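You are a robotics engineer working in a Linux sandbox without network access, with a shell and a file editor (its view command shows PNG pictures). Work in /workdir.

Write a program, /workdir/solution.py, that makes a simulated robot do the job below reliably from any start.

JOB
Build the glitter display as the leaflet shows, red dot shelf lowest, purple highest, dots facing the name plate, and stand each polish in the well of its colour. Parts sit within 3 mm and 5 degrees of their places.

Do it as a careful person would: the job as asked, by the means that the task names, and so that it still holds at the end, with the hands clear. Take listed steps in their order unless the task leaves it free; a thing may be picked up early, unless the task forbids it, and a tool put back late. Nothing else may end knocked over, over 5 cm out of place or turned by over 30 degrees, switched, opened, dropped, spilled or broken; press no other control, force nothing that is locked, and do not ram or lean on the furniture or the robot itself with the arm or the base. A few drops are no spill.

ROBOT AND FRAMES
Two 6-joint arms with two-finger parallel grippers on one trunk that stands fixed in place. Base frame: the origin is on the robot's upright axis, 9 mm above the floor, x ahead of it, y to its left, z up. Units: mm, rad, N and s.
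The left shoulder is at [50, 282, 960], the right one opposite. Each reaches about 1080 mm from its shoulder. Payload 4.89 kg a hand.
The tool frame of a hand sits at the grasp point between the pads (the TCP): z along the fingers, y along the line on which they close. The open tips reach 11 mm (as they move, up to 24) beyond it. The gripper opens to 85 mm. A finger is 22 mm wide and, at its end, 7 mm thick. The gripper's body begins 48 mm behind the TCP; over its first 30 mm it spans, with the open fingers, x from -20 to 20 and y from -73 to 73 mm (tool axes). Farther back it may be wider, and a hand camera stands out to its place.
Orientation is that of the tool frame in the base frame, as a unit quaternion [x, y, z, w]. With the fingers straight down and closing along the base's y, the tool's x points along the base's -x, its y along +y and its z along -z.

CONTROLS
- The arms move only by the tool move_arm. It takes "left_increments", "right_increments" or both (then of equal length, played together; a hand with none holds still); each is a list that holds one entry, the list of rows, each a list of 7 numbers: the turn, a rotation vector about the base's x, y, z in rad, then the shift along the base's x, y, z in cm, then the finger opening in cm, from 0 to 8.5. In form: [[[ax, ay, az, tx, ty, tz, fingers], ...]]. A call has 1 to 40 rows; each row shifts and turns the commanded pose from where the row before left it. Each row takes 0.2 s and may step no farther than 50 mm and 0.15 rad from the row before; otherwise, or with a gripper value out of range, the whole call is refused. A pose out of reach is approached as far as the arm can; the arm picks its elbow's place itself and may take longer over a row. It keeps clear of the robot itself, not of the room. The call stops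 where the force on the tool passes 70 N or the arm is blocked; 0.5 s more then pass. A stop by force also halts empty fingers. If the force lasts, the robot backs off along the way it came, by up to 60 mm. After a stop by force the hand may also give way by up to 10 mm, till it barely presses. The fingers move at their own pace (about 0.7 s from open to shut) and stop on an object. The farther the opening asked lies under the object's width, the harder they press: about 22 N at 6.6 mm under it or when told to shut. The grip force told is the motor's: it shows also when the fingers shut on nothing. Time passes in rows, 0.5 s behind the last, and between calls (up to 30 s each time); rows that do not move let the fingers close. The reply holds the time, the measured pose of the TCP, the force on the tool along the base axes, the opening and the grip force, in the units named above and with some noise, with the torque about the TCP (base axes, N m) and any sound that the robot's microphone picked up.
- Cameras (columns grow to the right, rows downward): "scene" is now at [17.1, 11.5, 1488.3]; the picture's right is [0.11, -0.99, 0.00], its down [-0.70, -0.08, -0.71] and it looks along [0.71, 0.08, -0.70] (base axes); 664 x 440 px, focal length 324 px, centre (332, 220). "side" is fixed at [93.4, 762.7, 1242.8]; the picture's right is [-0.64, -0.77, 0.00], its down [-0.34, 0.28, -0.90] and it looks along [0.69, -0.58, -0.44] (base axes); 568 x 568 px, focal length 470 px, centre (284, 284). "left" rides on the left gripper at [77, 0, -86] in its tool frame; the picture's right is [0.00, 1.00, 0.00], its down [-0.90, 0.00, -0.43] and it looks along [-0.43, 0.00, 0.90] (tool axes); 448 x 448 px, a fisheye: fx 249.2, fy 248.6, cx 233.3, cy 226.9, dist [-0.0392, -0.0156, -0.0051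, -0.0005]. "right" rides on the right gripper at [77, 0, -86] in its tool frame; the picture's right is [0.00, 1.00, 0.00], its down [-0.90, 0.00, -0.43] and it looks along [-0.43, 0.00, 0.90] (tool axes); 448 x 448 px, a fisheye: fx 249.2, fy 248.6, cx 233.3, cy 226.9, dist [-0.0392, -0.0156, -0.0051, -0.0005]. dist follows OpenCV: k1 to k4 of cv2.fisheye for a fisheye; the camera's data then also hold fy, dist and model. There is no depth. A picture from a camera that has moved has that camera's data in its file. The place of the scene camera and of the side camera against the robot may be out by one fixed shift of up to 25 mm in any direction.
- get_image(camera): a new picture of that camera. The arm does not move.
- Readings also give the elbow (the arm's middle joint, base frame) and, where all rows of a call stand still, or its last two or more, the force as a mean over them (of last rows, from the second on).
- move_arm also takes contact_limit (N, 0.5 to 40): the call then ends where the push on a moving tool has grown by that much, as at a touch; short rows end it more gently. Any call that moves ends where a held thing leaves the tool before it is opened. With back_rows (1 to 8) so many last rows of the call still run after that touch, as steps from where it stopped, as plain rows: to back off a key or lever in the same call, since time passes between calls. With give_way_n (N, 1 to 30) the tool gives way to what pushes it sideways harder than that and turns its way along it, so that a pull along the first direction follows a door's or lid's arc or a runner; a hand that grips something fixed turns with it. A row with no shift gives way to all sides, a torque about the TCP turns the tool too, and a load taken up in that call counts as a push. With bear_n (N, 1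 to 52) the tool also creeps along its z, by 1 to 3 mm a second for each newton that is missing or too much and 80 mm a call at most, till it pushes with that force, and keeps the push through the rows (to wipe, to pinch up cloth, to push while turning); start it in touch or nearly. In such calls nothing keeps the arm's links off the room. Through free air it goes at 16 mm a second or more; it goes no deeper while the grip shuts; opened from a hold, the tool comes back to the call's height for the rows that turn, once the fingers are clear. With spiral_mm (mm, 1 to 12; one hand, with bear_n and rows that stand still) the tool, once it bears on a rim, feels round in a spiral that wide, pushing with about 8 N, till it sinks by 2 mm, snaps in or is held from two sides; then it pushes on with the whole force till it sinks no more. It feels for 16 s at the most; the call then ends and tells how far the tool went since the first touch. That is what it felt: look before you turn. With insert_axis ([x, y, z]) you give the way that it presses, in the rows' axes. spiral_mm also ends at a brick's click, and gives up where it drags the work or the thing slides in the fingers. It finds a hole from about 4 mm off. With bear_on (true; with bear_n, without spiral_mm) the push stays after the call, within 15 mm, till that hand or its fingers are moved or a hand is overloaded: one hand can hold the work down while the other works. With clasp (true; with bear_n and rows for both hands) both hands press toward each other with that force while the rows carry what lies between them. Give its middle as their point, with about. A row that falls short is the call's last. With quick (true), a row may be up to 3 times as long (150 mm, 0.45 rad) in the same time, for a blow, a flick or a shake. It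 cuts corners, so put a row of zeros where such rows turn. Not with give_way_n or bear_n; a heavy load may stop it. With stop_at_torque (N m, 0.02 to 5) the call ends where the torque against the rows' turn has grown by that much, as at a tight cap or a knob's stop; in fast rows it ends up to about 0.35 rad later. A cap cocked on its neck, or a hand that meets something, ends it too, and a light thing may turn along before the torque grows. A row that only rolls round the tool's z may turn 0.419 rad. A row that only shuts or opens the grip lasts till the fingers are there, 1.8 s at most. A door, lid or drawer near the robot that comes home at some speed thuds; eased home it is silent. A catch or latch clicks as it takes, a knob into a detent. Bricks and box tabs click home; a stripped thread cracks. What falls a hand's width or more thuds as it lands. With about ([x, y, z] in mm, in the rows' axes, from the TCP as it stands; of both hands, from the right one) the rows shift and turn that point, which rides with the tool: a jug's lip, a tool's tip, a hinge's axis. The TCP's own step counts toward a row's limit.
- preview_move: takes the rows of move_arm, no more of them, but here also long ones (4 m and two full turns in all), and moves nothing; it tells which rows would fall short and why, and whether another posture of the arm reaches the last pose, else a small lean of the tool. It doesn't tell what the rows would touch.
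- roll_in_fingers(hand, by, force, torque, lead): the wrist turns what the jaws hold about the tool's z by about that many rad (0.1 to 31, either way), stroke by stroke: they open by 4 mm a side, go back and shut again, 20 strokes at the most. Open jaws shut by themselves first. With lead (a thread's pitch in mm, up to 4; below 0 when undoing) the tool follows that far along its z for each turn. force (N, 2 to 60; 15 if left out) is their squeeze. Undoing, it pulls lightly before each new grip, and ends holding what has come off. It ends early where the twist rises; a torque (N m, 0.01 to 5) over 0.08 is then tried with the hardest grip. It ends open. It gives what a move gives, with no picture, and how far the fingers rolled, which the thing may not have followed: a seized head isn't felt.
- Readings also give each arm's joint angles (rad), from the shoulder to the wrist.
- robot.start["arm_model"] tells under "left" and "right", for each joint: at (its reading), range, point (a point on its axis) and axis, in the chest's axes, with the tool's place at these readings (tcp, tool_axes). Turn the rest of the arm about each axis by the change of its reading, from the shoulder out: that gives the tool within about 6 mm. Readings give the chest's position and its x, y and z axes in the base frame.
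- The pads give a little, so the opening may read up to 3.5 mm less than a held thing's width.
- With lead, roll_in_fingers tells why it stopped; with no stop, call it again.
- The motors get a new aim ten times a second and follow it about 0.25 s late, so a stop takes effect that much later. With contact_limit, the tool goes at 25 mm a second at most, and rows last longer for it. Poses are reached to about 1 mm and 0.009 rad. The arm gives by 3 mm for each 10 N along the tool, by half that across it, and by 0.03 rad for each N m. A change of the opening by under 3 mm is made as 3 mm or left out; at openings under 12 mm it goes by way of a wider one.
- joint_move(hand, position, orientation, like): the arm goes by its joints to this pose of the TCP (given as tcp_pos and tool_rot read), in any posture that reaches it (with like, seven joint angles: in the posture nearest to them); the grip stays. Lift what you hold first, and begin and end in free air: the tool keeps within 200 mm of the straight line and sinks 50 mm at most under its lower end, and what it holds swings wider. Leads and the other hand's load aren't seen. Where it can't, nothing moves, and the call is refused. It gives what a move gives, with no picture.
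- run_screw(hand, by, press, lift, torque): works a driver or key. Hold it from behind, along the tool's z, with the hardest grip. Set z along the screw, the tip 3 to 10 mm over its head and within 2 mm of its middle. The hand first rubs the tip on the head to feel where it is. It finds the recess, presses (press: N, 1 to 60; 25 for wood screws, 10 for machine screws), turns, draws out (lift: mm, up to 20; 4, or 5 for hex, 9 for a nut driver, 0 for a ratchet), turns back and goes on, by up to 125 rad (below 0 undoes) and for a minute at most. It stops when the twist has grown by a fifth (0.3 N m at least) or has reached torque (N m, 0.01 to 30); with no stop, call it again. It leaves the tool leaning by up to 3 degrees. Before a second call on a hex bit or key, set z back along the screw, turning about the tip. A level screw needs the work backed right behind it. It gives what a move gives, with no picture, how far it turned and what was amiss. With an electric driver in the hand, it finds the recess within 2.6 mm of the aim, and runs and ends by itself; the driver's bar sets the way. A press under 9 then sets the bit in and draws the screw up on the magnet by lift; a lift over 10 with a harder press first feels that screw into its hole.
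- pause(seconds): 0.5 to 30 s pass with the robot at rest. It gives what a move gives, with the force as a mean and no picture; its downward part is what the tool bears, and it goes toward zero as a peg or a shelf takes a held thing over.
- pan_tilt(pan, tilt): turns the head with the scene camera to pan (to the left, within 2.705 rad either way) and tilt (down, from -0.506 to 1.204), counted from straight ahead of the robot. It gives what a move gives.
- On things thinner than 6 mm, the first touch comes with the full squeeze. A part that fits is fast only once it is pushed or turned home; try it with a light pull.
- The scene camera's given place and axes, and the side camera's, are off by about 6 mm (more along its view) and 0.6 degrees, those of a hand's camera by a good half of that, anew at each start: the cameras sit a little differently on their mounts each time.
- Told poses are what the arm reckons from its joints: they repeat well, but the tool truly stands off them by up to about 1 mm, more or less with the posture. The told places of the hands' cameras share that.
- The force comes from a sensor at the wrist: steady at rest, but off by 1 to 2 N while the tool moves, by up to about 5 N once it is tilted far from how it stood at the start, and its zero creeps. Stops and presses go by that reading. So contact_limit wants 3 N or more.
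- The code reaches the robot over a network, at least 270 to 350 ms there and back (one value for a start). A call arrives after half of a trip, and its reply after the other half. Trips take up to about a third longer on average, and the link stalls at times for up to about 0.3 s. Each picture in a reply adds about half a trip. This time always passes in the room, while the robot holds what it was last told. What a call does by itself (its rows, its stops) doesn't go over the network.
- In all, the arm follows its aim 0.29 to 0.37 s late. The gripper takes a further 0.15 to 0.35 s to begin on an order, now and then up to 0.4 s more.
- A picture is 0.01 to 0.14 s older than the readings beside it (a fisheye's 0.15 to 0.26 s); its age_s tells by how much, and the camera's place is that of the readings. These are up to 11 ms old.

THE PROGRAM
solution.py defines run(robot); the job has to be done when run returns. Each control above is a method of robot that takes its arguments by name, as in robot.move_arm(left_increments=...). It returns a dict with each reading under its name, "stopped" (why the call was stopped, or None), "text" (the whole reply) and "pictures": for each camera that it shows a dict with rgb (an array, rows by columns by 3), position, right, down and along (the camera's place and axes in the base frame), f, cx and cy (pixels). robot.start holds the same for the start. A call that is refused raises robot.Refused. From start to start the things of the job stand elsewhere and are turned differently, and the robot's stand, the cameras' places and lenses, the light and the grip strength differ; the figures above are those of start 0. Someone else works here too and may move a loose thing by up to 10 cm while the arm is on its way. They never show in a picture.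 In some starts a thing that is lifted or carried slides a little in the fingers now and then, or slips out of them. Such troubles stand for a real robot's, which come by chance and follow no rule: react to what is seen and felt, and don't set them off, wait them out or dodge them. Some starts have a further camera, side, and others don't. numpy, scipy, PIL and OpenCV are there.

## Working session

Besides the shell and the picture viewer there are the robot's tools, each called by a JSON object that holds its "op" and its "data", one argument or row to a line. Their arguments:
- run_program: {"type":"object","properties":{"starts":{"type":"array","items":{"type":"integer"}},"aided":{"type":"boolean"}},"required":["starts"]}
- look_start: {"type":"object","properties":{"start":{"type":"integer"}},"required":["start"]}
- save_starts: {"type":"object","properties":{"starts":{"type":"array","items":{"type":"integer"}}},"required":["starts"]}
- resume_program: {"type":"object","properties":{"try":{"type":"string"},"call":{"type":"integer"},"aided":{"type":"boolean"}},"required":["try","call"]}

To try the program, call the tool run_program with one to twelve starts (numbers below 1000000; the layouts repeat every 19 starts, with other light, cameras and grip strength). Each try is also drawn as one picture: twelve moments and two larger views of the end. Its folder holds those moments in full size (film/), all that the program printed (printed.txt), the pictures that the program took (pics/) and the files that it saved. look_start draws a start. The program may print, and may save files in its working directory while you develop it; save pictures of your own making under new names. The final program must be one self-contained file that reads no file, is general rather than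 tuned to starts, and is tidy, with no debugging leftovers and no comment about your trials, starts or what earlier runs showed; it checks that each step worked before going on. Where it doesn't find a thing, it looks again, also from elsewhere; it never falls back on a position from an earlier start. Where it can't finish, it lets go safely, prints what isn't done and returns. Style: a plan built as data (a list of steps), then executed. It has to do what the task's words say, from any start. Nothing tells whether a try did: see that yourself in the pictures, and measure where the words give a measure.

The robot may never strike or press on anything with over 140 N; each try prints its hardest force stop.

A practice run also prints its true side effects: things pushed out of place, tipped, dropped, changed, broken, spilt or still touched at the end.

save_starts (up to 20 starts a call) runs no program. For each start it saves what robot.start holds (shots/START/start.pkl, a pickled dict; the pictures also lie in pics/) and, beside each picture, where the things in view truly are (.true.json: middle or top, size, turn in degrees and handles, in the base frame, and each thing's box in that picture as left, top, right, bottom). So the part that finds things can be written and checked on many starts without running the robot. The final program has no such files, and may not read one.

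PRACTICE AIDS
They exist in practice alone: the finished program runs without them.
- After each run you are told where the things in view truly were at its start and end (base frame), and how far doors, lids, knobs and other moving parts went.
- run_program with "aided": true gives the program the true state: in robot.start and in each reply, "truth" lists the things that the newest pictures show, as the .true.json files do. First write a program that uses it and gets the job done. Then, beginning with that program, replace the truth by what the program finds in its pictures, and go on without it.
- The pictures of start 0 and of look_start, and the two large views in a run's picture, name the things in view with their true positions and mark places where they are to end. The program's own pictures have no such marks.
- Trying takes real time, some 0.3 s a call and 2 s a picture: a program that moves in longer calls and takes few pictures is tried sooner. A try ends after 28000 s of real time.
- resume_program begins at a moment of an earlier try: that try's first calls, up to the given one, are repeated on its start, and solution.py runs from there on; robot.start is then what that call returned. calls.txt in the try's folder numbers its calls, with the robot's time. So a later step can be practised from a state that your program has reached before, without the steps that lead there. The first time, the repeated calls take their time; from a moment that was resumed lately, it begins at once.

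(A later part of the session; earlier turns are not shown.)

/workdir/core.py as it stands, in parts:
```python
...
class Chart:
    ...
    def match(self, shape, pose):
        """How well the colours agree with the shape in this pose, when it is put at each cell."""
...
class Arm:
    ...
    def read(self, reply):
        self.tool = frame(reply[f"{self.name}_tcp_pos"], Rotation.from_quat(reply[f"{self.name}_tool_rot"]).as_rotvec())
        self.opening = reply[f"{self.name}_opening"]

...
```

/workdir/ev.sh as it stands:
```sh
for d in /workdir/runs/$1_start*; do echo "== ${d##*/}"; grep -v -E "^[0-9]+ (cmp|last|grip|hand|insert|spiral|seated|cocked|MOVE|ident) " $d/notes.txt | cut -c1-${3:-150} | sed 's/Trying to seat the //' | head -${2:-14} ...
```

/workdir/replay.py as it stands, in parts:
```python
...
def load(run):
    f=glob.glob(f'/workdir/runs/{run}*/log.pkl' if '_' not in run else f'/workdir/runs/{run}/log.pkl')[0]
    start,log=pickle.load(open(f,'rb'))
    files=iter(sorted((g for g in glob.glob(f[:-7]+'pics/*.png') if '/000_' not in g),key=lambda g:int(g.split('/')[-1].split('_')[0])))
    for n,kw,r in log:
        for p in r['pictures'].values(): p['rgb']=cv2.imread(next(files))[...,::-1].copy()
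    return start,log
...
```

{"op": "run_program", "data": {
  "starts": [21,22,24,25,28,30,35,50,38],
  "aided": true
}}

```text
start 21: the program ran to its end; ended at 954 s after 369 calls; force stops 0; side effects: none; picture: runs/011_start21/film.png
truly, at the start (base frame, mm): display plinth middle [833.0, 8.0, 743.0], turned -95.0 degrees; stepped cheek middle [857.0, -172.0, 777.0], turned -99.0 degrees; stepped cheek middle [835.0, -218.0, 777.0], turned -88.0 degrees; name plate middle [658.0, 5.0, 747.0], turned 48.0 degrees; ruby red glitter nail polish middle [830.0, -463.0, 759.0], turned -177.0 degrees; frost silver glitter nail polish middle [901.0, -299.0, 759.0], turned -120.0 degrees; deep navy glitter nail polish middle [994.0, -227.0, 759.0], turned -72.0 degrees; red dot shelf middle [843.0, 291.0, 740.0], turned -5.0 degrees; old gold glitter nail polish middle [980.0, -150.0, 759.0], turned -57.0 degrees; fern green glitter nail polish middle [700.0, -306.0, 759.0], turned -6.0 degrees; rose pink glitter nail polish middle [957.0, -410.0, 759.0], turned -56.0 degrees; coal black glitter nail polish middle [641.0, -272.0, 759.0], turned -13.0 degrees; gold dot shelf middle [764.0, 220.0, 740.0], turned 173.0 degrees; grape purple glitter nail polish middle [752.0, -348.0, 759.0], turned -166.0 degrees; blaze orange glitter nail polish middle [698.0, -251.0, 759.0], turned -175.0 degrees; lagoon teal glitter nail polish middle [663.0, -162.0, 759.0], turned 129.0 degrees
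truly, at the end (base frame, mm): display plinth middle [827.0, 6.0, 743.0], turned -97.0 degrees; stepped cheek middle [827.0, -109.0, 791.0], turned -97.0 degrees; stepped cheek middle [856.0, 117.0, 791.0], turned -97.0 degrees; name plate middle [745.0, 16.0, 761.0], turned 83.0 degrees; ruby red glitter nail polish middle [800.0, 62.0, 801.0], turned -139.0 degrees; frost silver glitter nail polish middle [793.0, 10.0, 801.0], turned -94.0 degrees; deep navy glitter nail polish middle [787.0, -44.0, 801.0], turned -49.0 degrees; red dot shelf middle [793.0, 10.0, 776.0], turned -97.0 degrees; old gold glitter nail polish middle [852.0, 83.0, 829.0], turned -50.0 degrees; fern green glitter nail polish middle [845.0, 30.0, 829.0], turned 17.0 degrees; rose pink glitter nail polish middle [838.0, -23.0, 829.0], turned -18.0 degrees; coal black glitter nail polish middle [832.0, -78.0, 829.0], turned -5.0 degrees; gold dot shelf middle [842.0, 3.0, 804.0], turned -97.0 degrees; grape purple glitter nail polish middle [898.0, 50.0, 857.0], turned -143.0 degrees; blaze orange glitter nail polish middle [892.0, -3.0, 857.0], turned -153.0 degrees; lagoon teal glitter nail polish middle [884.0, -56.0, 857.0], turned 137.0 degrees

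start 22: the program ran to its end; ended at 992 s after 371 calls; force stops 0; side effects: none; picture: runs/011_start22/film.png
truly, at the start (base frame, mm): display plinth middle [900.0, 114.0, 757.0], turned -95.0 degrees; stepped cheek middle [885.0, -74.0, 792.0], turned -96.0 degrees; stepped cheek middle [887.0, -111.0, 792.0], turned -94.0 degrees; name plate middle [1031.0, -42.0, 761.0], turned 90.0 degrees; ruby red glitter nail polish middle [694.0, -350.0, 773.0], turned -51.0 degrees; frost silver glitter nail polish middle [750.0, -255.0, 773.0], turned 105.0 degrees; deep navy glitter nail polish middle [861.0, -343.0, 773.0], turned -29.0 degrees; red dot shelf middle [928.0, 407.0, 754.0], turned 1.0 degrees; old gold glitter nail polish middle [815.0, -200.0, 773.0], turned -60.0 degrees; fern green glitter nail polish middle [752.0, -120.0, 773.0], turned 75.0 degrees; rose pink glitter nail polish middle [898.0, -164.0, 773.0], turned -174.0 degrees; coal black glitter nail polish middle [686.0, -287.0, 773.0], turned 88.0 degrees; gold dot shelf middle [924.0, 323.0, 754.0], turned -2.0 degrees; grape purple glitter nail polish middle [674.0, -55.0, 773.0], turned 73.0 degrees; blaze orange glitter nail polish middle [916.0, -235.0, 773.0], turned -178.0 degrees; lagoon teal glitter nail polish middle [1017.0, -168.0, 773.0], turned 113.0 degrees
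truly, at the end (base frame, mm): display plinth middle [851.0, 115.0, 757.0], turned -96.0 degrees; stepped cheek middle [878.0, 227.0, 806.0], turned -96.0 degrees; stepped cheek middle [853.0, 0.0, 806.0], turned -96.0 degrees; name plate middle [769.0, 123.0, 775.0], turned 84.0 degrees; ruby red glitter nail polish middle [822.0, 172.0, 815.0], turned -27.0 degrees; frost silver glitter nail polish middle [817.0, 119.0, 815.0], turned 129.0 degrees; deep navy glitter nail polish middle [811.0, 64.0, 815.0], turned -5.0 degrees; red dot shelf middle [816.0, 119.0, 790.0], turned -96.0 degrees; old gold glitter nail polish middle [874.0, 194.0, 843.0], turned -37.0 degrees; fern green glitter nail polish middle [869.0, 140.0, 843.0], turned 99.0 degrees; rose pink glitter nail polish middle [863.0, 86.0, 843.0], turned -165.0 degrees; coal black glitter nail polish middle [856.0, 33.0, 843.0], turned 112.0 degrees; gold dot shelf middle [866.0, 114.0, 818.0], turned -96.0 degrees; grape purple glitter nail polish middle [921.0, 162.0, 871.0], turned 97.0 degrees; blaze orange glitter nail polish middle [915.0, 108.0, 871.0], turned -155.0 degrees; lagoon teal glitter nail polish middle [910.0, 54.0, 871.0], turned 137.0 degrees

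start 24: the program ran to its end; ended at 1314 s after 477 calls; force stops 0; side effects: none; picture: runs/011_start24/film.png
truly, at the start (base frame, mm): display plinth middle [906.0, 175.0, 745.0], turned -176.0 degrees; stepped cheek middle [837.0, -48.0, 779.0], turned -94.0 degrees; stepped cheek middle [896.0, -100.0, 779.0], turned -90.0 degrees; name plate middle [814.0, -264.0, 749.0], turned 72.0 degrees; ruby red glitter nail polish middle [634.0, -130.0, 761.0], turned 154.0 degrees; frost silver glitter nail polish middle [1021.0, -139.0, 761.0], turned -91.0 degrees; deep navy glitter nail polish middle [754.0, -236.0, 761.0], turned -148.0 degrees; red dot shelf middle [887.0, 421.0, 742.0], turned -4.0 degrees; old gold glitter nail polish middle [871.0, -257.0, 761.0], turned 158.0 degrees; fern green glitter nail polish middle [898.0, -178.0, 761.0], turned -171.0 degrees; rose pink glitter nail polish middle [834.0, 2.0, 761.0], turned 66.0 degrees; coal black glitter nail polish middle [653.0, -36.0, 761.0], turned 70.0 degrees; gold dot shelf middle [879.0, 344.0, 742.0], turned -1.0 degrees; grape purple glitter nail polish middle [814.0, -375.0, 761.0], turned -110.0 degrees; blaze orange glitter nail polish middle [697.0, 159.0, 761.0], turned -124.0 degrees; lagoon teal glitter nail polish middle [922.0, -340.0, 761.0], turned -7.0 degrees
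truly, at the end (base frame, mm): display plinth middle [906.0, 176.0, 745.0], turned -176.0 degrees; stepped cheek middle [1021.0, 170.0, 793.0], turned -176.0 degrees; stepped cheek middle [794.0, 152.0, 793.0], turned -176.0 degrees; name plate middle [900.0, 258.0, 763.0], turned 4.0 degrees; ruby red glitter nail polish middle [958.0, 213.0, 803.0], turned 143.0 degrees; frost silver glitter nail polish middle [905.0, 210.0, 803.0], turned -116.0 degrees; deep navy glitter nail polish middle [850.0, 205.0, 803.0], turned -143.0 degrees; red dot shelf middle [904.0, 210.0, 778.0], turned -176.0 degrees; old gold glitter nail polish middle [988.0, 167.0, 831.0], turned 132.0 degrees; fern green glitter nail polish middle [935.0, 164.0, 831.0], turned 149.0 degrees; rose pink glitter nail polish middle [881.0, 159.0, 831.0], turned 25.0 degrees; coal black glitter nail polish middle [828.0, 153.0, 831.0], turned 90.0 degrees; gold dot shelf middle [908.0, 161.0, 806.0], turned -176.0 degrees; grape purple glitter nail polish middle [965.0, 114.0, 859.0], turned 149.0 degrees; blaze orange glitter nail polish middle [911.0, 111.0, 859.0], turned -120.0 degrees; lagoon teal glitter nail polish middle [858.0, 107.0, 859.0], turned 28.0 degrees

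start 25: the program ran to its end; ended at 933 s after 358 calls; force stops 0; side effects: none; picture: runs/011_start25/film.png
truly, at the start (base frame, mm): display plinth middle [836.0, 39.0, 745.0], turned -92.0 degrees; stepped cheek middle [903.0, -133.0, 779.0], turned -97.0 degrees; stepped cheek middle [860.0, -234.0, 779.0], turned -79.0 degrees; name plate middle [625.0, 89.0, 749.0], turned -119.0 degrees; ruby red glitter nail polish middle [685.0, -286.0, 761.0], turned 145.0 degrees; frost silver glitter nail polish middle [619.0, -406.0, 761.0], turned -23.0 degrees; deep navy glitter nail polish middle [689.0, -110.0, 761.0], turned -37.0 degrees; red dot shelf middle [892.0, 508.0, 742.0], turned -178.0 degrees; old gold glitter nail polish middle [932.0, -336.0, 761.0], turned -15.0 degrees; fern green glitter nail polish middle [1019.0, -156.0, 761.0], turned -7.0 degrees; rose pink glitter nail polish middle [637.0, -173.0, 761.0], turned 88.0 degrees; coal black glitter nail polish middle [913.0, -430.0, 761.0], turned -91.0 degrees; gold dot shelf middle [799.0, 243.0, 742.0], turned 175.0 degrees; grape purple glitter nail polish middle [751.0, -224.0, 761.0], turned -84.0 degrees; blaze orange glitter nail polish middle [1048.0, -352.0, 761.0], turned -96.0 degrees; lagoon teal glitter nail polish middle [791.0, -318.0, 761.0], turned -75.0 degrees
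truly, at the end (base frame, mm): display plinth middle [834.0, 36.0, 745.0], turned -92.0 degrees; stepped cheek middle [845.0, -78.0, 793.0], turned -92.0 degrees; stepped cheek middle [853.0, 150.0, 793.0], turned -92.0 degrees; name plate middle [752.0, 38.0, 763.0], turned -92.0 degrees; ruby red glitter nail polish middle [802.0, 90.0, 803.0], turned 174.0 degrees; frost silver glitter nail polish middle [800.0, 37.0, 803.0], turned 20.0 degrees; deep navy glitter nail polish middle [799.0, -16.0, 803.0], turned -24.0 degrees; red dot shelf middle [800.0, 37.0, 778.0], turned -92.0 degrees; old gold glitter nail polish middle [853.0, 115.0, 831.0], turned 13.0 degrees; fern green glitter nail polish middle [851.0, 63.0, 831.0], turned 7.0 degrees; rose pink glitter nail polish middle [849.0, 9.0, 831.0], turned 101.0 degrees; coal black glitter nail polish middle [847.0, -44.0, 831.0], turned -63.0 degrees; gold dot shelf middle [849.0, 35.0, 806.0], turned -92.0 degrees; grape purple glitter nail polish middle [901.0, 87.0, 859.0], turned -70.0 degrees; blaze orange glitter nail polish middle [899.0, 34.0, 859.0], turned -40.0 degrees; lagoon teal glitter nail polish middle [898.0, -20.0, 859.0], turned -62.0 degrees

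start 28: the program ran to its end; ended at 928 s after 355 calls; force stops 0; side effects: none; picture: runs/011_start28/film.png
truly, at the start (base frame, mm): display plinth middle [812.0, 211.0, 760.0], turned -85.0 degrees; stepped cheek middle [875.0, 42.0, 794.0], turned -79.0 degrees; stepped cheek middle [855.0, -25.0, 794.0], turned -79.0 degrees; name plate middle [659.0, 130.0, 764.0], turned 123.0 degrees; ruby red glitter nail polish middle [994.0, -243.0, 775.0], turned 151.0 degrees; frost silver glitter nail polish middle [587.0, 142.0, 775.0], turned -85.0 degrees; deep navy glitter nail polish middle [890.0, -121.0, 775.0], turned 175.0 degrees; red dot shelf middle [772.0, 491.0, 757.0], turned 5.0 degrees; old gold glitter nail polish middle [819.0, -119.0, 775.0], turned 42.0 degrees; fern green glitter nail polish middle [647.0, -130.0, 775.0], turned 70.0 degrees; rose pink glitter nail polish middle [750.0, -246.0, 775.0], turned -58.0 degrees; coal black glitter nail polish middle [713.0, 14.0, 775.0], turned 69.0 degrees; gold dot shelf middle [809.0, 417.0, 757.0], turned -172.0 degrees; grape purple glitter nail polish middle [858.0, -212.0, 775.0], turned -30.0 degrees; blaze orange glitter nail polish middle [978.0, 149.0, 775.0], turned 163.0 degrees; lagoon teal glitter nail polish middle [639.0, -33.0, 775.0], turned -26.0 degrees
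truly, at the end (base frame, mm): display plinth middle [807.0, 210.0, 760.0], turned -83.0 degrees; stepped cheek middle [835.0, 99.0, 808.0], turned -83.0 degrees; stepped cheek middle [808.0, 325.0, 808.0], turned -83.0 degrees; name plate middle [725.0, 200.0, 778.0], turned 97.0 degrees; ruby red glitter nail polish middle [765.0, 259.0, 817.0], turned -172.0 degrees; frost silver glitter nail polish middle [773.0, 205.0, 817.0], turned -77.0 degrees; deep navy glitter nail polish middle [779.0, 153.0, 817.0], turned -162.0 degrees; red dot shelf middle [772.0, 206.0, 793.0], turned -83.0 degrees; old gold glitter nail polish middle [812.0, 291.0, 845.0], turned 79.0 degrees; fern green glitter nail polish middle [818.0, 237.0, 845.0], turned 91.0 degrees; rose pink glitter nail polish middle [825.0, 184.0, 845.0], turned -21.0 degrees; coal black glitter nail polish middle [830.0, 132.0, 845.0], turned 75.0 degrees; gold dot shelf middle [821.0, 212.0, 821.0], turned -83.0 degrees; grape purple glitter nail polish middle [865.0, 272.0, 873.0], turned -8.0 degrees; blaze orange glitter nail polish middle [872.0, 217.0, 873.0], turned 94.0 degrees; lagoon teal glitter nail polish middle [876.0, 165.0, 873.0], turned -4.0 degrees

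start 30: the program ran to its end; ended at 1119 s after 426 calls; force stops 0; side effects: none; picture: runs/011_start30/film.png
truly, at the start (base frame, mm): display plinth middle [934.0, 144.0, 753.0], turned -13.0 degrees; stepped cheek middle [974.0, -58.0, 788.0], turned -111.0 degrees; stepped cheek middle [854.0, -106.0, 788.0], turned -96.0 degrees; name plate middle [705.0, 19.0, 757.0], turned 52.0 degrees; ruby red glitter nail polish middle [677.0, -165.0, 769.0], turned 58.0 degrees; frost silver glitter nail polish middle [795.0, -162.0, 769.0], turned -32.0 degrees; deep navy glitter nail polish middle [708.0, -237.0, 769.0], turned 122.0 degrees; red dot shelf middle [929.0, 367.0, 750.0], turned -8.0 degrees; old gold glitter nail polish middle [927.0, -197.0, 769.0], turned 58.0 degrees; fern green glitter nail polish middle [825.0, -34.0, 769.0], turned 127.0 degrees; rose pink glitter nail polish middle [855.0, -190.0, 769.0], turned -82.0 degrees; coal black glitter nail polish middle [796.0, -271.0, 769.0], turned -152.0 degrees; gold dot shelf middle [736.0, 218.0, 750.0], turned 80.0 degrees; grape purple glitter nail polish middle [788.0, -380.0, 769.0], turned 117.0 degrees; blaze orange glitter nail polish middle [950.0, -267.0, 769.0], turned -109.0 degrees; lagoon teal glitter nail polish middle [1058.0, -292.0, 769.0], turned 80.0 degrees
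truly, at the end (base frame, mm): display plinth middle [934.0, 144.0, 753.0], turned -14.0 degrees; stepped cheek middle [827.0, 184.0, 802.0], turned -13.0 degrees; stepped cheek middle [1048.0, 131.0, 802.0], turned -13.0 degrees; name plate middle [915.0, 64.0, 771.0], turned -14.0 degrees; ruby red glitter nail polish middle [874.0, 122.0, 811.0], turned 135.0 degrees; frost silver glitter nail polish middle [926.0, 109.0, 811.0], turned 29.0 degrees; deep navy glitter nail polish middle [978.0, 97.0, 811.0], turned 168.0 degrees; red dot shelf middle [926.0, 109.0, 786.0], turned -14.0 degrees; old gold glitter nail polish middle [860.0, 176.0, 839.0], turned 89.0 degrees; fern green glitter nail polish middle [912.0, 164.0, 839.0], turned 174.0 degrees; rose pink glitter nail polish middle [963.0, 152.0, 839.0], turned -20.0 degrees; coal black glitter nail polish middle [1016.0, 138.0, 839.0], turned -105.0 degrees; gold dot shelf middle [938.0, 157.0, 814.0], turned -13.0 degrees; grape purple glitter nail polish middle [896.0, 218.0, 867.0], turned 44.0 degrees; blaze orange glitter nail polish middle [949.0, 206.0, 867.0], turned -63.0 degrees; lagoon teal glitter nail polish middle [1001.0, 195.0, 867.0], turned 4.0 degrees

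start 35: the program ran to its end; ended at 1165 s after 425 calls; force stops 0; side effects: none; picture: runs/011_start35/film.png
truly, at the start (base frame, mm): display plinth middle [895.0, 1.0, 750.0], turned 154.0 degrees; stepped cheek middle [894.0, -197.0, 785.0], turned -98.0 degrees; stepped cheek middle [880.0, -235.0, 785.0], turned -96.0 degrees; name plate middle [664.0, -219.0, 754.0], turned -113.0 degrees; ruby red glitter nail polish middle [997.0, -411.0, 766.0], turned -7.0 degrees; frost silver glitter nail polish middle [914.0, -388.0, 766.0], turned -92.0 degrees; deep navy glitter nail polish middle [763.0, -374.0, 766.0], turned 160.0 degrees; red dot shelf middle [822.0, 272.0, 747.0], turned -6.0 degrees; old gold glitter nail polish middle [890.0, -488.0, 766.0], turned -107.0 degrees; fern green glitter nail polish middle [665.0, -370.0, 766.0], turned 33.0 degrees; rose pink glitter nail polish middle [809.0, -298.0, 766.0], turned -170.0 degrees; coal black glitter nail polish middle [737.0, -312.0, 766.0], turned -110.0 degrees; gold dot shelf middle [793.0, 202.0, 747.0], turned -4.0 degrees; grape purple glitter nail polish middle [747.0, -194.0, 766.0], turned -9.0 degrees; blaze orange glitter nail polish middle [667.0, -53.0, 766.0], turned 27.0 degrees; lagoon teal glitter nail polish middle [725.0, -488.0, 766.0], turned -7.0 degrees
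truly, at the end (base frame, mm): display plinth middle [895.0, -1.0, 750.0], turned 154.0 degrees; stepped cheek middle [786.0, 35.0, 799.0], turned 155.0 degrees; stepped cheek middle [992.0, -63.0, 799.0], turned 155.0 degrees; name plate middle [931.0, 73.0, 768.0], turned -26.0 degrees; ruby red glitter nail polish middle [959.0, 8.0, 808.0], turned -47.0 degrees; frost silver glitter nail polish middle [911.0, 30.0, 808.0], turned -130.0 degrees; deep navy glitter nail polish middle [863.0, 54.0, 808.0], turned 45.0 degrees; red dot shelf middle [911.0, 31.0, 783.0], turned 154.0 degrees; old gold glitter nail polish middle [962.0, -48.0, 836.0], turned -57.0 degrees; fern green glitter nail polish middle [913.0, -26.0, 836.0], turned 97.0 degrees; rose pink glitter nail polish middle [864.0, -3.0, 836.0], turned -120.0 degrees; coal black glitter nail polish middle [816.0, 20.0, 836.0], turned -60.0 degrees; gold dot shelf middle [889.0, -14.0, 811.0], turned 154.0 degrees; grape purple glitter nail polish middle [916.0, -82.0, 864.0], turned -5.0 degrees; blaze orange glitter nail polish middle [868.0, -59.0, 864.0], turned 32.0 degrees; lagoon teal glitter nail polish middle [818.0, -36.0, 864.0], turned 27.0 degrees

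start 50: the program ran to its end; ended at 854 s after 348 calls; force stops 0; side effects: none; picture: runs/011_start50/film.png
truly, at the start (base frame, mm): display plinth middle [858.0, -23.0, 752.0], turned -4.0 degrees; stepped cheek middle [906.0, -195.0, 786.0], turned -83.0 degrees; stepped cheek middle [849.0, -297.0, 786.0], turned -114.0 degrees; name plate middle [653.0, -129.0, 756.0], turned -95.0 degrees; ruby red glitter nail polish middle [862.0, -404.0, 767.0], turned 173.0 degrees; frost silver glitter nail polish middle [696.0, -328.0, 767.0], turned -50.0 degrees; deep navy glitter nail polish middle [1027.0, -298.0, 767.0], turned -100.0 degrees; red dot shelf middle [834.0, 256.0, 749.0], turned -4.0 degrees; old gold glitter nail polish middle [762.0, -503.0, 767.0], turned 108.0 degrees; fern green glitter nail polish middle [666.0, 74.0, 767.0], turned 77.0 degrees; rose pink glitter nail polish middle [704.0, -435.0, 767.0], turned -128.0 degrees; coal black glitter nail polish middle [761.0, -192.0, 767.0], turned 171.0 degrees; gold dot shelf middle [793.0, 156.0, 749.0], turned -15.0 degrees; grape purple glitter nail polish middle [894.0, -517.0, 767.0], turned -138.0 degrees; blaze orange glitter nail polish middle [800.0, -418.0, 767.0], turned 5.0 degrees; lagoon teal glitter nail polish middle [981.0, -423.0, 767.0], turned -156.0 degrees
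truly, at the end (base frame, mm): display plinth middle [858.0, -23.0, 752.0], turned -4.0 degrees; stepped cheek middle [973.0, -16.0, 800.0], turned -4.0 degrees; stepped cheek middle [746.0, 0.0, 800.0], turned -4.0 degrees; name plate middle [852.0, -105.0, 770.0], turned 176.0 degrees; ruby red glitter nail polish middle [803.0, -54.0, 809.0], turned -115.0 degrees; frost silver glitter nail polish middle [856.0, -57.0, 809.0], turned 6.0 degrees; deep navy glitter nail polish middle [909.0, -61.0, 809.0], turned -59.0 degrees; red dot shelf middle [856.0, -58.0, 785.0], turned -4.0 degrees; old gold glitter nail polish middle [780.0, -2.0, 837.0], turned 149.0 degrees; fern green glitter nail polish middle [833.0, -6.0, 837.0], turned 103.0 degrees; rose pink glitter nail polish middle [886.0, -8.0, 837.0], turned -72.0 degrees; coal black glitter nail polish middle [940.0, -13.0, 837.0], turned -162.0 degrees; gold dot shelf middle [859.0, -8.0, 813.0], turned -4.0 degrees; grape purple glitter nail polish middle [809.0, 46.0, 865.0], turned -97.0 degrees; blaze orange glitter nail polish middle [863.0, 42.0, 865.0], turned 45.0 degrees; lagoon teal glitter nail polish middle [915.0, 39.0, 865.0], turned -115.0 degrees

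start 38: the program ran to its end; ended at 934 s after 352 calls; force stops 0; side effects: none; picture: runs/011_start38/film.png
truly, at the start (base frame, mm): display plinth middle [855.0, 116.0, 760.0], turned -90.0 degrees; stepped cheek middle [926.0, -87.0, 794.0], turned -97.0 degrees; stepped cheek middle [918.0, -143.0, 794.0], turned -86.0 degrees; name plate middle [673.0, 201.0, 764.0], turned 124.0 degrees; ruby red glitter nail polish middle [1018.0, -205.0, 775.0], turned 0.0 degrees; frost silver glitter nail polish middle [820.0, -200.0, 775.0], turned 138.0 degrees; deep navy glitter nail polish middle [816.0, -322.0, 775.0], turned -52.0 degrees; red dot shelf middle [921.0, 380.0, 757.0], turned -178.0 degrees; old gold glitter nail polish middle [753.0, -325.0, 775.0], turned -86.0 degrees; fern green glitter nail polish middle [773.0, -83.0, 775.0], turned 140.0 degrees; rose pink glitter nail polish middle [1041.0, 29.0, 775.0], turned -2.0 degrees; coal black glitter nail polish middle [648.0, -376.0, 775.0], turned -31.0 degrees; gold dot shelf middle [844.0, 299.0, 757.0], turned -1.0 degrees; grape purple glitter nail polish middle [1066.0, -288.0, 775.0], turned -56.0 degrees; blaze orange glitter nail polish middle [939.0, -270.0, 775.0], turned 73.0 degrees; lagoon teal glitter nail polish middle [665.0, -244.0, 775.0], turned -19.0 degrees
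truly, at the end (base frame, mm): display plinth middle [855.0, 115.0, 760.0], turned -91.0 degrees; stepped cheek middle [873.0, 228.0, 808.0], turned -91.0 degrees; stepped cheek middle [869.0, 1.0, 808.0], turned -91.0 degrees; name plate middle [774.0, 116.0, 778.0], turned 89.0 degrees; ruby red glitter nail polish middle [823.0, 168.0, 817.0], turned 14.0 degrees; frost silver glitter nail polish middle [823.0, 115.0, 817.0], turned 166.0 degrees; deep navy glitter nail polish middle [821.0, 61.0, 817.0], turned -22.0 degrees; red dot shelf middle [821.0, 115.0, 793.0], turned -91.0 degrees; old gold glitter nail polish middle [874.0, 195.0, 845.0], turned -42.0 degrees; fern green glitter nail polish middle [872.0, 142.0, 845.0], turned 154.0 degrees; rose pink glitter nail polish middle [871.0, 88.0, 845.0], turned -168.0 degrees; coal black glitter nail polish middle [870.0, 33.0, 845.0], turned -2.0 degrees; gold dot shelf middle [871.0, 115.0, 821.0], turned -91.0 degrees; grape purple glitter nail polish middle [922.0, 167.0, 873.0], turned -42.0 degrees; blaze orange glitter nail polish middle [922.0, 113.0, 873.0], turned 101.0 degrees; lagoon teal glitter nail polish middle [920.0, 60.0, 873.0], turned 11.0 degrees
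```

```bash
cd /workdir && bash ev.sh 011 12 140; ls runs/011_start22; cat runs/011_start22/printed.txt
```

```text
== 011_start21
78 SLID red dot shelf 5.8
name plate: it slipped out of the fingers
341 refound name plate True False
The display is built.
== 011_start22
red dot shelf: the fingers met something on their way down
red dot shelf: the red dot shelf is not where it was
103 refound red dot shelf True False
131 SLID gold dot shelf 5.5
The display is built.
== 011_start24
57 SLID left cheek 5.6
66 UNSEATED left cheek 0.07 0.20 0.14
74 refound plinth True False
left cheek: it slipped out of the fingers
112 refound left cheek True False
The display is built.
== 011_start25
114 SLID purple dot shelf 8.3
orange polish: it slipped out of the fingers
162 refound orange polish True False
The display is built.
== 011_start28
41 SLID left cheek 4.8
60 SLID right cheek 8.5
purple dot shelf: it slipped out of the fingers
125 refound purple dot shelf True False
The display is built.
== 011_start30
gold dot shelf: the fingers met something on their way down
gold dot shelf: the gold dot shelf is not where it was
122 refound gold dot shelf True False
teal polish: it slipped out of the fingers
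179 refound teal polish True False
The display is built.
== 011_start35
44 SLID left cheek 8.3
name plate: it slipped out of the fingers
364 refound name plate True False
The display is built.
== 011_start38
The display is built.
== 011_start50
The display is built.
calls.txt
film
film.png
log.pkl
notes.txt
pics
printed.txt
solution.py
```

```bash
cd /workdir && grep -n -E "plinth|insert|spiral" runs/011_start22/notes.txt | grep -v last | head -32 | cut -c1-150; echo; sed -n 1,50p runs/011_start24/notes.txt | grep -v -E " last " | cut -c1-170
```

```text
2:30 MOVE plinth left lean 0 roll 1.5>1.4 at [0.0 -95.2 27.0] cost 5.1 final False goal [859.2 113.7 747.5]
3:35 cmp plinth seen 0.90 e 1.00 p 1.00 d[1.1 1.4 -0.0][0.0 -0.0 -0.0] T[0.3 1.1 1.5] y-0.4
5:38 grip plinth 13.6
6:43 cmp plinth seen 0.90 e 1.00 p 1.00 d[0.1 -0.1 0.0][0.0 -0.0 0.1] T[0.7 1.0 1.5] y-0.3
13:53 cmp plinth seen 0.70 e 1.00 p 1.00 d[-0.5 -0.9 -0.0][0.0 0.0 0.0] T[0.1 0.1 1.5] y-0.3
14:54 insert left cheek 5.9 [0.1 0.8] F[[-0.1, 1.0, -1.1]]
15:55 spiral left cheek -3.9 [-4.8 4.9] F[[-0.4, -2.7, 7.7]]
16:62 cmp plinth seen 1.00 e 0.87 p 1.00 d[-7.2 4.4 0.0][-0.0 0.0 -0.7] T[-0.1 0.5 1.5] y0.1
26:73 cmp plinth seen 0.38 e 0.98 p 1.00 d[-0.4 -0.6 0.0][-0.0 0.0 0.1] T[-0.5 -0.1 1.5] y0.2
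27:74 insert right cheek 6.0 [0.5 -1.2] F[[-0.2, -1.1, -1.9]]
28:75 spiral right cheek -1.6 [-4.1 -2.7] F[[1.8, 3.8, 5.2]]
29:82 cmp plinth seen 0.70 e 0.79 p 1.00 d[-4.4 -1.8 -0.0][0.0 -0.0 0.0] T[-1.9 -0.9 1.5] y0.2
49:113 cmp plinth seen 0.33 e 0.86 p 1.00 d[2.0 2.6 0.0][-0.0 0.0 -0.2] T[0.1 1.7 1.5] y0.1
50:114 insert red dot shelf -0.2 [0.2 -0.2] F[[0.3, -0.5, 2.1]]
51:121 cmp plinth seen 0.85 e 0.83 p 0.99 d[0.1 0.1 0.0][-0.0 -0.0 -0.1] T[0.3 1.8 1.5] y-0.1
62:131 cmp plinth seen 0.41 e 0.84 p 0.98 d[-0.0 0.2 -0.0][0.0 0.0 0.0] T[0.3 2.1 1.5] y-0.0
63:132 insert gold dot shelf -0.1 [0.0 -0.4] F[[1.4, -0.5, 1.6]]
64:139 cmp plinth seen 0.97 e 0.84 p 0.99 d[0.0 -0.4 0.0][-0.0 -0.0 -0.1] T[0.3 1.7 1.5] y-0.1
74:149 cmp plinth seen 0.40 e 0.86 p 0.97 d[1.0 -1.9 0.0][-0.0 -0.0 0.0] T[1.3 -0.2 1.5] y-0.1
75:150 insert purple dot shelf -0.0 [0.0 0.0] F[[0.1, -0.2, 0.7]]
76:157 cmp plinth seen 0.99 e 0.87 p 0.99 d[0.4 0.2 -0.0][0.0 0.0 -0.1] T[1.7 -0.0 1.5] y-0.2
86:168 cmp plinth seen 0.92 e 0.84 p 1.00 d[-2.1 -0.6 0.0][-0.0 0.0 -0.0] T[-0.5 -0.6 1.5] y-0.2
87:169 insert teal polish -0.1 [0.0 -0.4] F[[-0.1, -0.3, -1.4]]
88:176 cmp plinth seen 0.93 e 0.75 p 0.96 d[-0.1 -0.3 -0.0][0.0 0.0 -0.1] T[-0.6 -0.9 1.5] y-0.3
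98:186 cmp plinth seen 0.77 e 0.70 p 0.99 d[-0.2 0.1 -0.0][0.0 0.0 -0.0] T[-0.8 -0.9 1.5] y-0.3
99:187 insert orange polish -0.8 [-0.2 -0.3] F[[-1.0, -0.4, 2.3]]
100:194 cmp plinth seen 0.83 e 0.77 p 0.95 d[0.2 0.2 -0.0][0.0 0.0 -0.1] T[-0.6 -0.6 1.5] y-0.3
110:205 cmp plinth seen 0.99 e 0.80 p 0.97 d[0.4 0.9 0.0][0.0 -0.0 0.1] T[-0.2 0.2 1.5] y-0.2
111:206 insert purple polish -0.4 [0.3 -0.2] F[[0.3, -0.2, 1.3]]
112:213 cmp plinth seen 1.00 e 0.81 p 0.91 d[0.0 -0.1 0.0][0.0 -0.0 0.0] T[-0.1 0.1 1.5] y-0.2
122:224 cmp plinth seen 0.76 e 0.75 p 0.96 d[-0.6 -0.5 0.0][0.0 0.0 -0.0] T[-0.8 -0.4 1.5] y-0.2
123:225 insert black polish -0.5 [-0.3 -0.3] F[[-0.2, 0.4, 0.1]]

30 MOVE left cheek right lean 6 roll 0.4>2.3 at [0.0 38.0 40.0] cost 8.0 final False goal [740.0 -100.0 734.5]
34 cmp left cheek seen 1.00 e 0.97 p 1.00 d[0.1 -0.1 0.0][-0.0 0.0 -0.1] T[-0.6 -0.2 1.1] y-0.3
37 grip left cheek 15.8
46 cmp left cheek seen 1.00 e 0.97 p 0.99 d[-0.5 -0.2 0.0][-0.0 -0.0 0.1] T[0.5 -0.2 1.1] y0.1
46 MOVE left cheek left lean 36 roll -0.0>-0.2 at [0.0 50.0 68.0] cost 3.4 final True goal [1019.9 168.6 748.5]
51 cmp left cheek seen 1.00 e 0.97 p 0.97 d[0.6 0.4 -0.0][-0.0 -0.0 0.3] T[1.1 0.2 1.1] y0.4
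54 grip left cheek 50.2
55 hand left cheek seen 0.82 e 0.95 p 0.80 d[0.1 0.0 -0.2][0.1 -0.8 -0.3] T[0.7 1.1 1.1] y0.6
57 hand left cheek seen 0.86 e 0.22 p 0.57 d[4.0 -1.4 3.3][0.3 -1.1 0.3] T[0.5 1.0 4.2] y-0.1 tilt5
57 SLID left cheek 5.6
57 cmp plinth seen 0.26 e 0.91 p 0.97 d[-0.6 0.4 0.0][-0.0 0.0 0.0] T[-0.5 0.3 0.5] y0.1
58 insert left cheek 6.7 [-0.5 -1.0] F[[1.4, 1.1, -2.1]]
59 spiral left cheek 2.2 [-2.2 2.9] F[[2.7, 5.1, 3.5]]
66 cmp plinth seen 0.76 e 0.33 p 0.66 d[0.6 0.4 0.0][0.0 0.0 0.0] T[-0.9 0.6 0.5] y0.1
66 seated left cheek seen 1.00 e 0.20 p 0.34 d[0.1 -0.0 0.1][0.0 -0.0 -0.0] T[-26.6 -8.0 30.1] y3.1 tilt90
66 cocked left cheek 0.14
66 UNSEATED left cheek 0.07 0.20 0.14
74 ident plinth seen 1.00 e 0.94 p 0.93 d[0.0 0.0 0.0][-0.0 0.0 -175.8] T[-0.6 0.5 0.5] y0.2
74 ident left cheek seen 1.00 e 0.83 p 0.99 d[0.0 0.0 31.7][-126.4 -11.0 -120.8] T[-0.3 0.8 -0.0] y36.7 tilt90
74 refound plinth True False
74 MOVE left cheek left lean 54 roll 2.9>-0.5 at [9.9 50.2 67.6] cost 48.4 final False goal [760.0 20.0 742.5]
78 cmp left cheek seen 0.92 e 0.88 p 1.00 d[0.5 0.1 -0.0][0.0 -0.0 -0.0] T[0.2 0.9 -0.0] y36.7 tilt90
81 grip left cheek 50.5
91 cmp left cheek seen 0.98 e 0.95 p 1.00 d[-1.0 -0.7 0.0][0.0 -0.0 -0.3] T[0.4 -0.3 0.5] y-72.8 tilt90
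91 MOVE left cheek right lean 60 roll -0.1>-1.4 at [9.5 50.0 68.0] cost 17.6 final False goal [720.0 -60.0 734.5]
96 cmp left cheek seen 1.00 e 0.96 p 0.97 d[-0.7 -0.2 0.0][-0.0 0.0 -0.1] T[-0.3 -0.4 0.5] y59.6 tilt90
99 grip left cheek 50.2
Trying to seat the left cheek: it slipped out of the fingers
112 ident left cheek seen 1.00 e 0.93 p 1.00 d[0.0 0.0 8.0][21.5 -88.1 21.5] T[-0.7 -0.2 0.5] y-32.2 tilt90
112 refound left cheek True False
112 MOVE left cheek left lean 0 roll 0.7>-1.0 at [5.5 -18.0 25.0] cost 38.9 final False goal [720.0 -40.0 742.5]
117 cmp left cheek seen 1.00 e 0.96 p 0.97 d[1.7 0.5 0.0][0.0 0.0 -0.0] T[1.0 0.4 0.5] y-15.6 tilt90
120 grip left cheek 50.2
129 cmp left cheek seen 1.00 e 0.94 p 1.00 d[-0.1 -0.3 0.0][-0.0 0.0 0.4] T[0.9 0.3 0.5] y-25.7 tilt90
129 MOVE left cheek right lean 54 roll 1.0>0.4 at [9.9 50.0 68.0] cost 15.2 final False goal [740.0 80.0 734.5]
134 cmp left cheek seen 1.00 e 0.88 p 1.00 d[-0.7 -0.5 0.0][-0.0 0.0 0.1] T[0.3 -0.1 0.5] y6.2 tilt90
137 grip left cheek 50.2
146 cmp left cheek seen 1.00 e 0.85 p 0.92 d[0.3 -0.6 0.0][0.0 -0.0 0.3] T[-0.7 0.4 1.1] y0.3
146 MOVE left cheek left lean 36 roll -0.4>-0.2 at [0.0 50.0 68.0] cost 3.5 final True goal [1020.1 169.5 748.5]
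```

```bash
cd /workdir && cat > spir.py <<'E'
import pickle,glob,sys,re,collections
C=collections.Counter()
for d in sorted(glob.glob(f'runs/{sys.argv[1]}_*')):
    try: st,log=pickle.load(open(d+'/log.pkl','rb'))
    except Exception: continue
    notes=open(d+'/notes.txt').read().splitlines()
    for i,(n,kw,r) in enumerate(log):
        if 'bear_n' in kw:
            a=[l for l in notes if re.match(f'{i} (insert|press)',l)]; b=[l for l in notes if re.match(f'{i+1} (spiral|press)',l)]
            j=notes.index(b[0]) if b else 0; c=[l for l in notes[j:j+3] if 'cmp plinth' in l]
            t=[l for l in r['text'].splitlines() if not re.match(r'(t|left_|right_|chest|head)',l)]
            prev=[x[2]['t'] for x in log[:i] if 't' in x[2]][-1]
            print(d[14:],a[0].split(' F')[0] if a else '','>',re.sub(r'^\d+ [a-z ]+','',b[0].split(' F')[0]) if b else '',f"{r['t']-prev:.0f}s",re.search(r'd\[.*?\]',c[0])[0] if c else '',(' '.join(t)[:int(sys.argv[2])]))
E
python3 spir.py 011 110 | head -40
```

```text
21 41 insert left cheek 6.4 [0.2 0.6] > -0.8 [0.6 1.7] 4s d[0.0 1.2 0.0] right joints allow a turn about the tool's z of: [2.443, -3.491] stopped in row 2 (right hand): it sank and be
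21 79 insert red dot shelf 1.8 [0.5 0.2] > -0.4 [-5.9 -1.5] 18s d[-6.3 -2.5 0.0] left joints allow a turn about the tool's z of: [1.745, -4.363]
21 352 insert name plate 7.8 [0.2 -0.0] > 0.1 [-0.9 1.6] 5s d[0.5 -0.2 0.0] right joints allow a turn about the tool's z of: [4.014, -1.92] stopped in row 2 (right hand): it sank and bea
22 54 insert left cheek 5.9 [0.1 0.8] > -3.9 [-4.8 4.9] 18s d[-7.2 4.4 0.0] left joints allow a turn about the tool's z of: [2.967, -2.967]
22 74 insert right cheek 6.0 [0.5 -1.2] > -1.6 [-4.1 -2.7] 18s d[-4.4 -1.8 -0.0] right joints allow a turn about the tool's z of: [2.618, -3.491]
22 353 insert name plate 6.5 [-0.6 -0.4] > 0.6 [-1.3 -1.7] 8s d[-0.0 0.5 0.0] right joints allow a turn about the tool's z of: [0.873, -5.061] stopped in row 2 (right hand): it sank and be
24 58 insert left cheek 6.7 [-0.5 -1.0] > 2.2 [-2.2 2.9] 18s d[0.6 0.4 0.0] left joints allow a turn about the tool's z of: [3.316, -2.618]
24 158 insert left cheek 6.4 [0.5 -0.2] > -1.5 [3.8 -1.6] 18s d[1.0 1.1 0.0] left joints allow a turn about the tool's z of: [3.142, -2.793]
24 178 insert right cheek 6.4 [-0.3 -0.5] > 0.1 [-0.5 -0.2] 3s d[-0.6 0.1 0.0] left joints allow a turn about the tool's z of: [4.712, -1.396] stopped in row 2 (left hand): it sank and bear
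25 41 insert left cheek 6.4 [-0.2 0.6] > -0.5 [-1.8 -2.8] 8s d[-2.3 -1.8 0.0] right joints allow a turn about the tool's z of: [2.443, -3.491] stopped in row 2 (right hand): it sank and be
25 341 insert name plate 6.2 [-0.5 0.3] > -0.3 [-0.7 -0.5] 3s d[0.6 -0.5 -0.0] right joints allow a turn about the tool's z of: [4.014, -1.92] stopped in row 2 (right hand): it sank and bea
28 42 insert left cheek 2.4 [0.4 1.0] > -6.0 [-7.3 1.0] 18s d[-5.5 0.2 0.0] left joints allow a turn about the tool's z of: [2.967, -2.967]
28 338 insert name plate 6.8 [0.5 -0.0] > -0.0 [-0.4 0.4] 3s d[0.3 0.0 0.0] left joints allow a turn about the tool's z of: [1.745, -4.363] stopped in row 2 (left hand): it sank and bear
30 409 insert name plate 6.4 [0.3 -0.5] > -0.3 [-0.1 -0.1] 3s d[-0.3 -0.2 0.0] left joints allow a turn about the tool's z of: [2.967, -2.967] stopped in row 2 (left hand): it sank and bear
35 41 insert left cheek 7.9 [0.2 -0.2] > 4.8 [3.7 -2.9] 18s  right joints allow a turn about the tool's z of: [2.269, -3.665]
35 45 insert left cheek 5.8 [0.4 -0.3] > -0.7 [1.3 -0.4] 4s d[1.4 -1.0 0.0] right joints allow a turn about the tool's z of: [2.269, -3.665] stopped in row 2 (right hand): it sank and be
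35 64 insert right cheek 6.2 [-0.4 0.1] > -1.1 [-1.7 -4.1] 9s d[-0.8 -1.5 0.0] right joints allow a turn about the tool's z of: [0.524, -5.411] stopped in row 2 (right hand): it sank and be
38 77 insert right cheek 6.0 [0.4 -0.5] > -0.4 [-0.6 -2.9] 8s d[0.6 -1.8 -0.0] right joints allow a turn about the tool's z of: [2.618, -3.316] stopped in row 2 (right hand): it sank and be
38 335 insert name plate 7.7 [0.2 0.1] > -0.2 [-1.5 1.8] 5s d[-0.1 0.8 0.0] left joints allow a turn about the tool's z of: [1.571, -4.363] stopped in row 2 (left hand): it sank and bear
50 41 insert left cheek 7.3 [-0.1 -0.2] > -0.2 [-1.2 -0.7] 3s d[-1.2 -0.1 0.0] right joints allow a turn about the tool's z of: [4.014, -1.92] stopped in row 2 (right hand): it sank and bea
50 331 insert name plate 6.5 [0.0 -0.5] > 0.0 [-1.1 -0.1] 3s d[-0.8 -0.2 0.0] right joints allow a turn about the tool's z of: [2.618, -3.316] stopped in row 2 (right hand): it sank and be
```

```bash
cd /workdir && cat > handstat.py <<'E'
import re,sys,glob
for f in sorted(sum((glob.glob(f'runs/{r}_*/notes.txt') for r in sys.argv[2:]),[])):
    L=open(f).read().splitlines(); prev=None
    for i,l in enumerate(L):
        if ' grip ' in l: w=l.split()[-1]; prev=None
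        m=re.match(r'(\d+) hand ([a-z ]+) seen (\S+) e (\S+) p (\S+) (.*)',l)
        if m and m[2].endswith(sys.argv[1]):
            if prev and (float(m[4])<0.75*float(prev[4]) or 'SLID' in L[i+1] or re.search(r'tilt([3-9]|\d\d)',l)):
                nxt=[re.sub(r'^\d+ (\w+) [a-z ]+',r'\1 ',x).split(' [')[0] for x in L[i:i+6] if re.match(r'\d+ (insert|spiral)',x)]
                print(f[5:8]+':'+f[14:-10],m[1],'w',w,'e',prev[4],m[4],m[6],L[i+1].split()[-1] if 'SLID' in L[i+1] else '-',*nxt)
            prev=m
E
for k in cheek shelf plate; do echo $k; python3 handstat.py $k 010 011; done
```

```text
cheek
010:19 173 w 15.9 e 0.93 0.78 d[0.2 -0.2 2.1][0.0 1.4 0.2] T[0.1 -0.8 -1.3] y-0.4 4.0 insert 4.7 spiral -2.9
010:23 59 w 16.0 e 0.98 0.71 d[0.2 -0.1 0.1][-0.1 0.6 0.2] T[-0.6 0.6 -0.0] y-0.5 - insert 7.0 spiral -0.5
010:32 59 w 15.9 e 0.96 0.70 d[0.0 -0.0 0.3][0.0 -0.3 -0.0] T[-0.0 0.2 -1.1] y0.0 - insert 8.1 spiral -0.2
010:33 40 w 16.1 e 0.95 0.68 d[-0.0 0.0 0.2][0.0 -0.0 -0.1] T[0.5 0.2 0.2] y0.3 - insert 6.1 spiral -0.8
010:33 59 w 16.1 e 0.91 0.59 d[0.1 0.2 1.1][-0.0 0.8 -0.1] T[0.6 0.1 -1.1] y0.5 - insert -0.1
010:34 60 w 15.9 e 0.91 0.67 d[0.1 -0.0 0.3][-0.1 0.0 -0.0] T[-0.1 -0.2 0.2] y-0.1 - insert 0.1
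010:37 76 w 15.8 e 0.91 0.66 d[0.1 0.1 -0.0][-0.1 0.6 -0.1] T[0.3 1.0 0.6] y0.2 - insert 6.9 spiral -0.4
011:21 59 w 16.0 e 0.99 0.73 d[-0.2 -0.0 0.2][0.0 -0.5 0.0] T[0.2 -0.2 0.1] y-0.4 - insert 0.2
011:24 57 w 50.2 e 0.95 0.22 d[4.0 -1.4 3.3][0.3 -1.1 0.3] T[0.5 1.0 4.2] y-0.1 tilt5 5.6 insert 6.7 spiral 2.2
011:25 59 w 15.8 e 0.92 0.67 d[0.0 0.0 0.0][0.0 -0.8 0.0] T[0.2 -0.0 -1.0] y-0.3 - insert -0.2
011:28 41 w 16.0 e 0.75 0.76 d[0.4 -0.1 2.4][0.0 1.8 0.1] T[-0.6 0.1 -1.9] y0.2 4.8 insert 2.4 spiral -6.0
011:28 60 w 16.0 e 0.91 0.57 d[1.6 0.4 4.9][0.0 2.7 -0.4] T[-1.1 0.5 1.2] y-0.2 tilt3 8.5 insert 1.0
011:35 44 w 50.0 e 0.82 0.55 d[-1.1 -0.1 -1.2][0.3 6.7 0.8] T[0.1 -0.9 -0.1] y-0.9 tilt5 8.3 insert 5.8 spiral -0.7
011:35 63 w 16.0 e 0.94 0.69 d[0.1 -0.0 0.1][-0.0 0.2 0.1] T[-0.4 0.4 -1.0] y-0.1 - insert 6.2 spiral -1.1
011:50 40 w 16.0 e 0.92 0.57 d[-0.2 -0.1 0.1][-0.1 -1.3 0.2] T[0.7 0.1 -0.6] y-0.4 - insert 7.3 spiral -0.2
shelf
010:19 210 w 48.0 e 0.93 0.75 d[-0.3 0.0 0.5][-0.0 3.8 0.1] T[-0.6 -0.7 0.0] y0.3 tilt4 12.8 insert -0.5
010:23 96 w 48.0 e 0.83 0.61 d[0.0 -0.1 -0.5][-0.0 0.2 0.1] T[-0.3 1.4 1.3] y-0.2 - insert 11.1 spiral -0.0
010:23 150 w 48.0 e 0.85 0.73 d[0.6 0.1 1.3][0.0 3.4 -0.1] 9.8 insert 0.6
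011:21 78 w 48.1 e 0.72 0.53 d[0.7 -0.3 -1.9][0.0 1.6 -0.5] T[-0.9 1.8 1.7] y0.7 5.8 insert 1.8 spiral -0.4
011:22 131 w 48.1 e 0.91 0.80 d[0.2 0.0 4.6][0.0 -0.4 0.0] T[0.4 0.9 1.1] y0.0 5.5 insert -0.1
011:25 114 w 47.9 e 0.80 0.74 d[0.6 0.1 2.8][0.0 2.2 -0.1] 8.3 insert -0.2
plate
010:23 401 w 12.1 e 1.00 0.82 d[2.7 0.3 -1.5][-0.1 -5.5 0.0] T[-1.0 1.2 3.7] y0.2 10.4 insert 9.4 spiral 1.3
010:37 405 w 11.9 e 1.00 0.90 d[1.5 0.2 -1.2][-0.1 -2.6 -0.1] T[-1.1 -0.6 3.0] y0.1 5.4 insert 11.2 spiral 0.8
```

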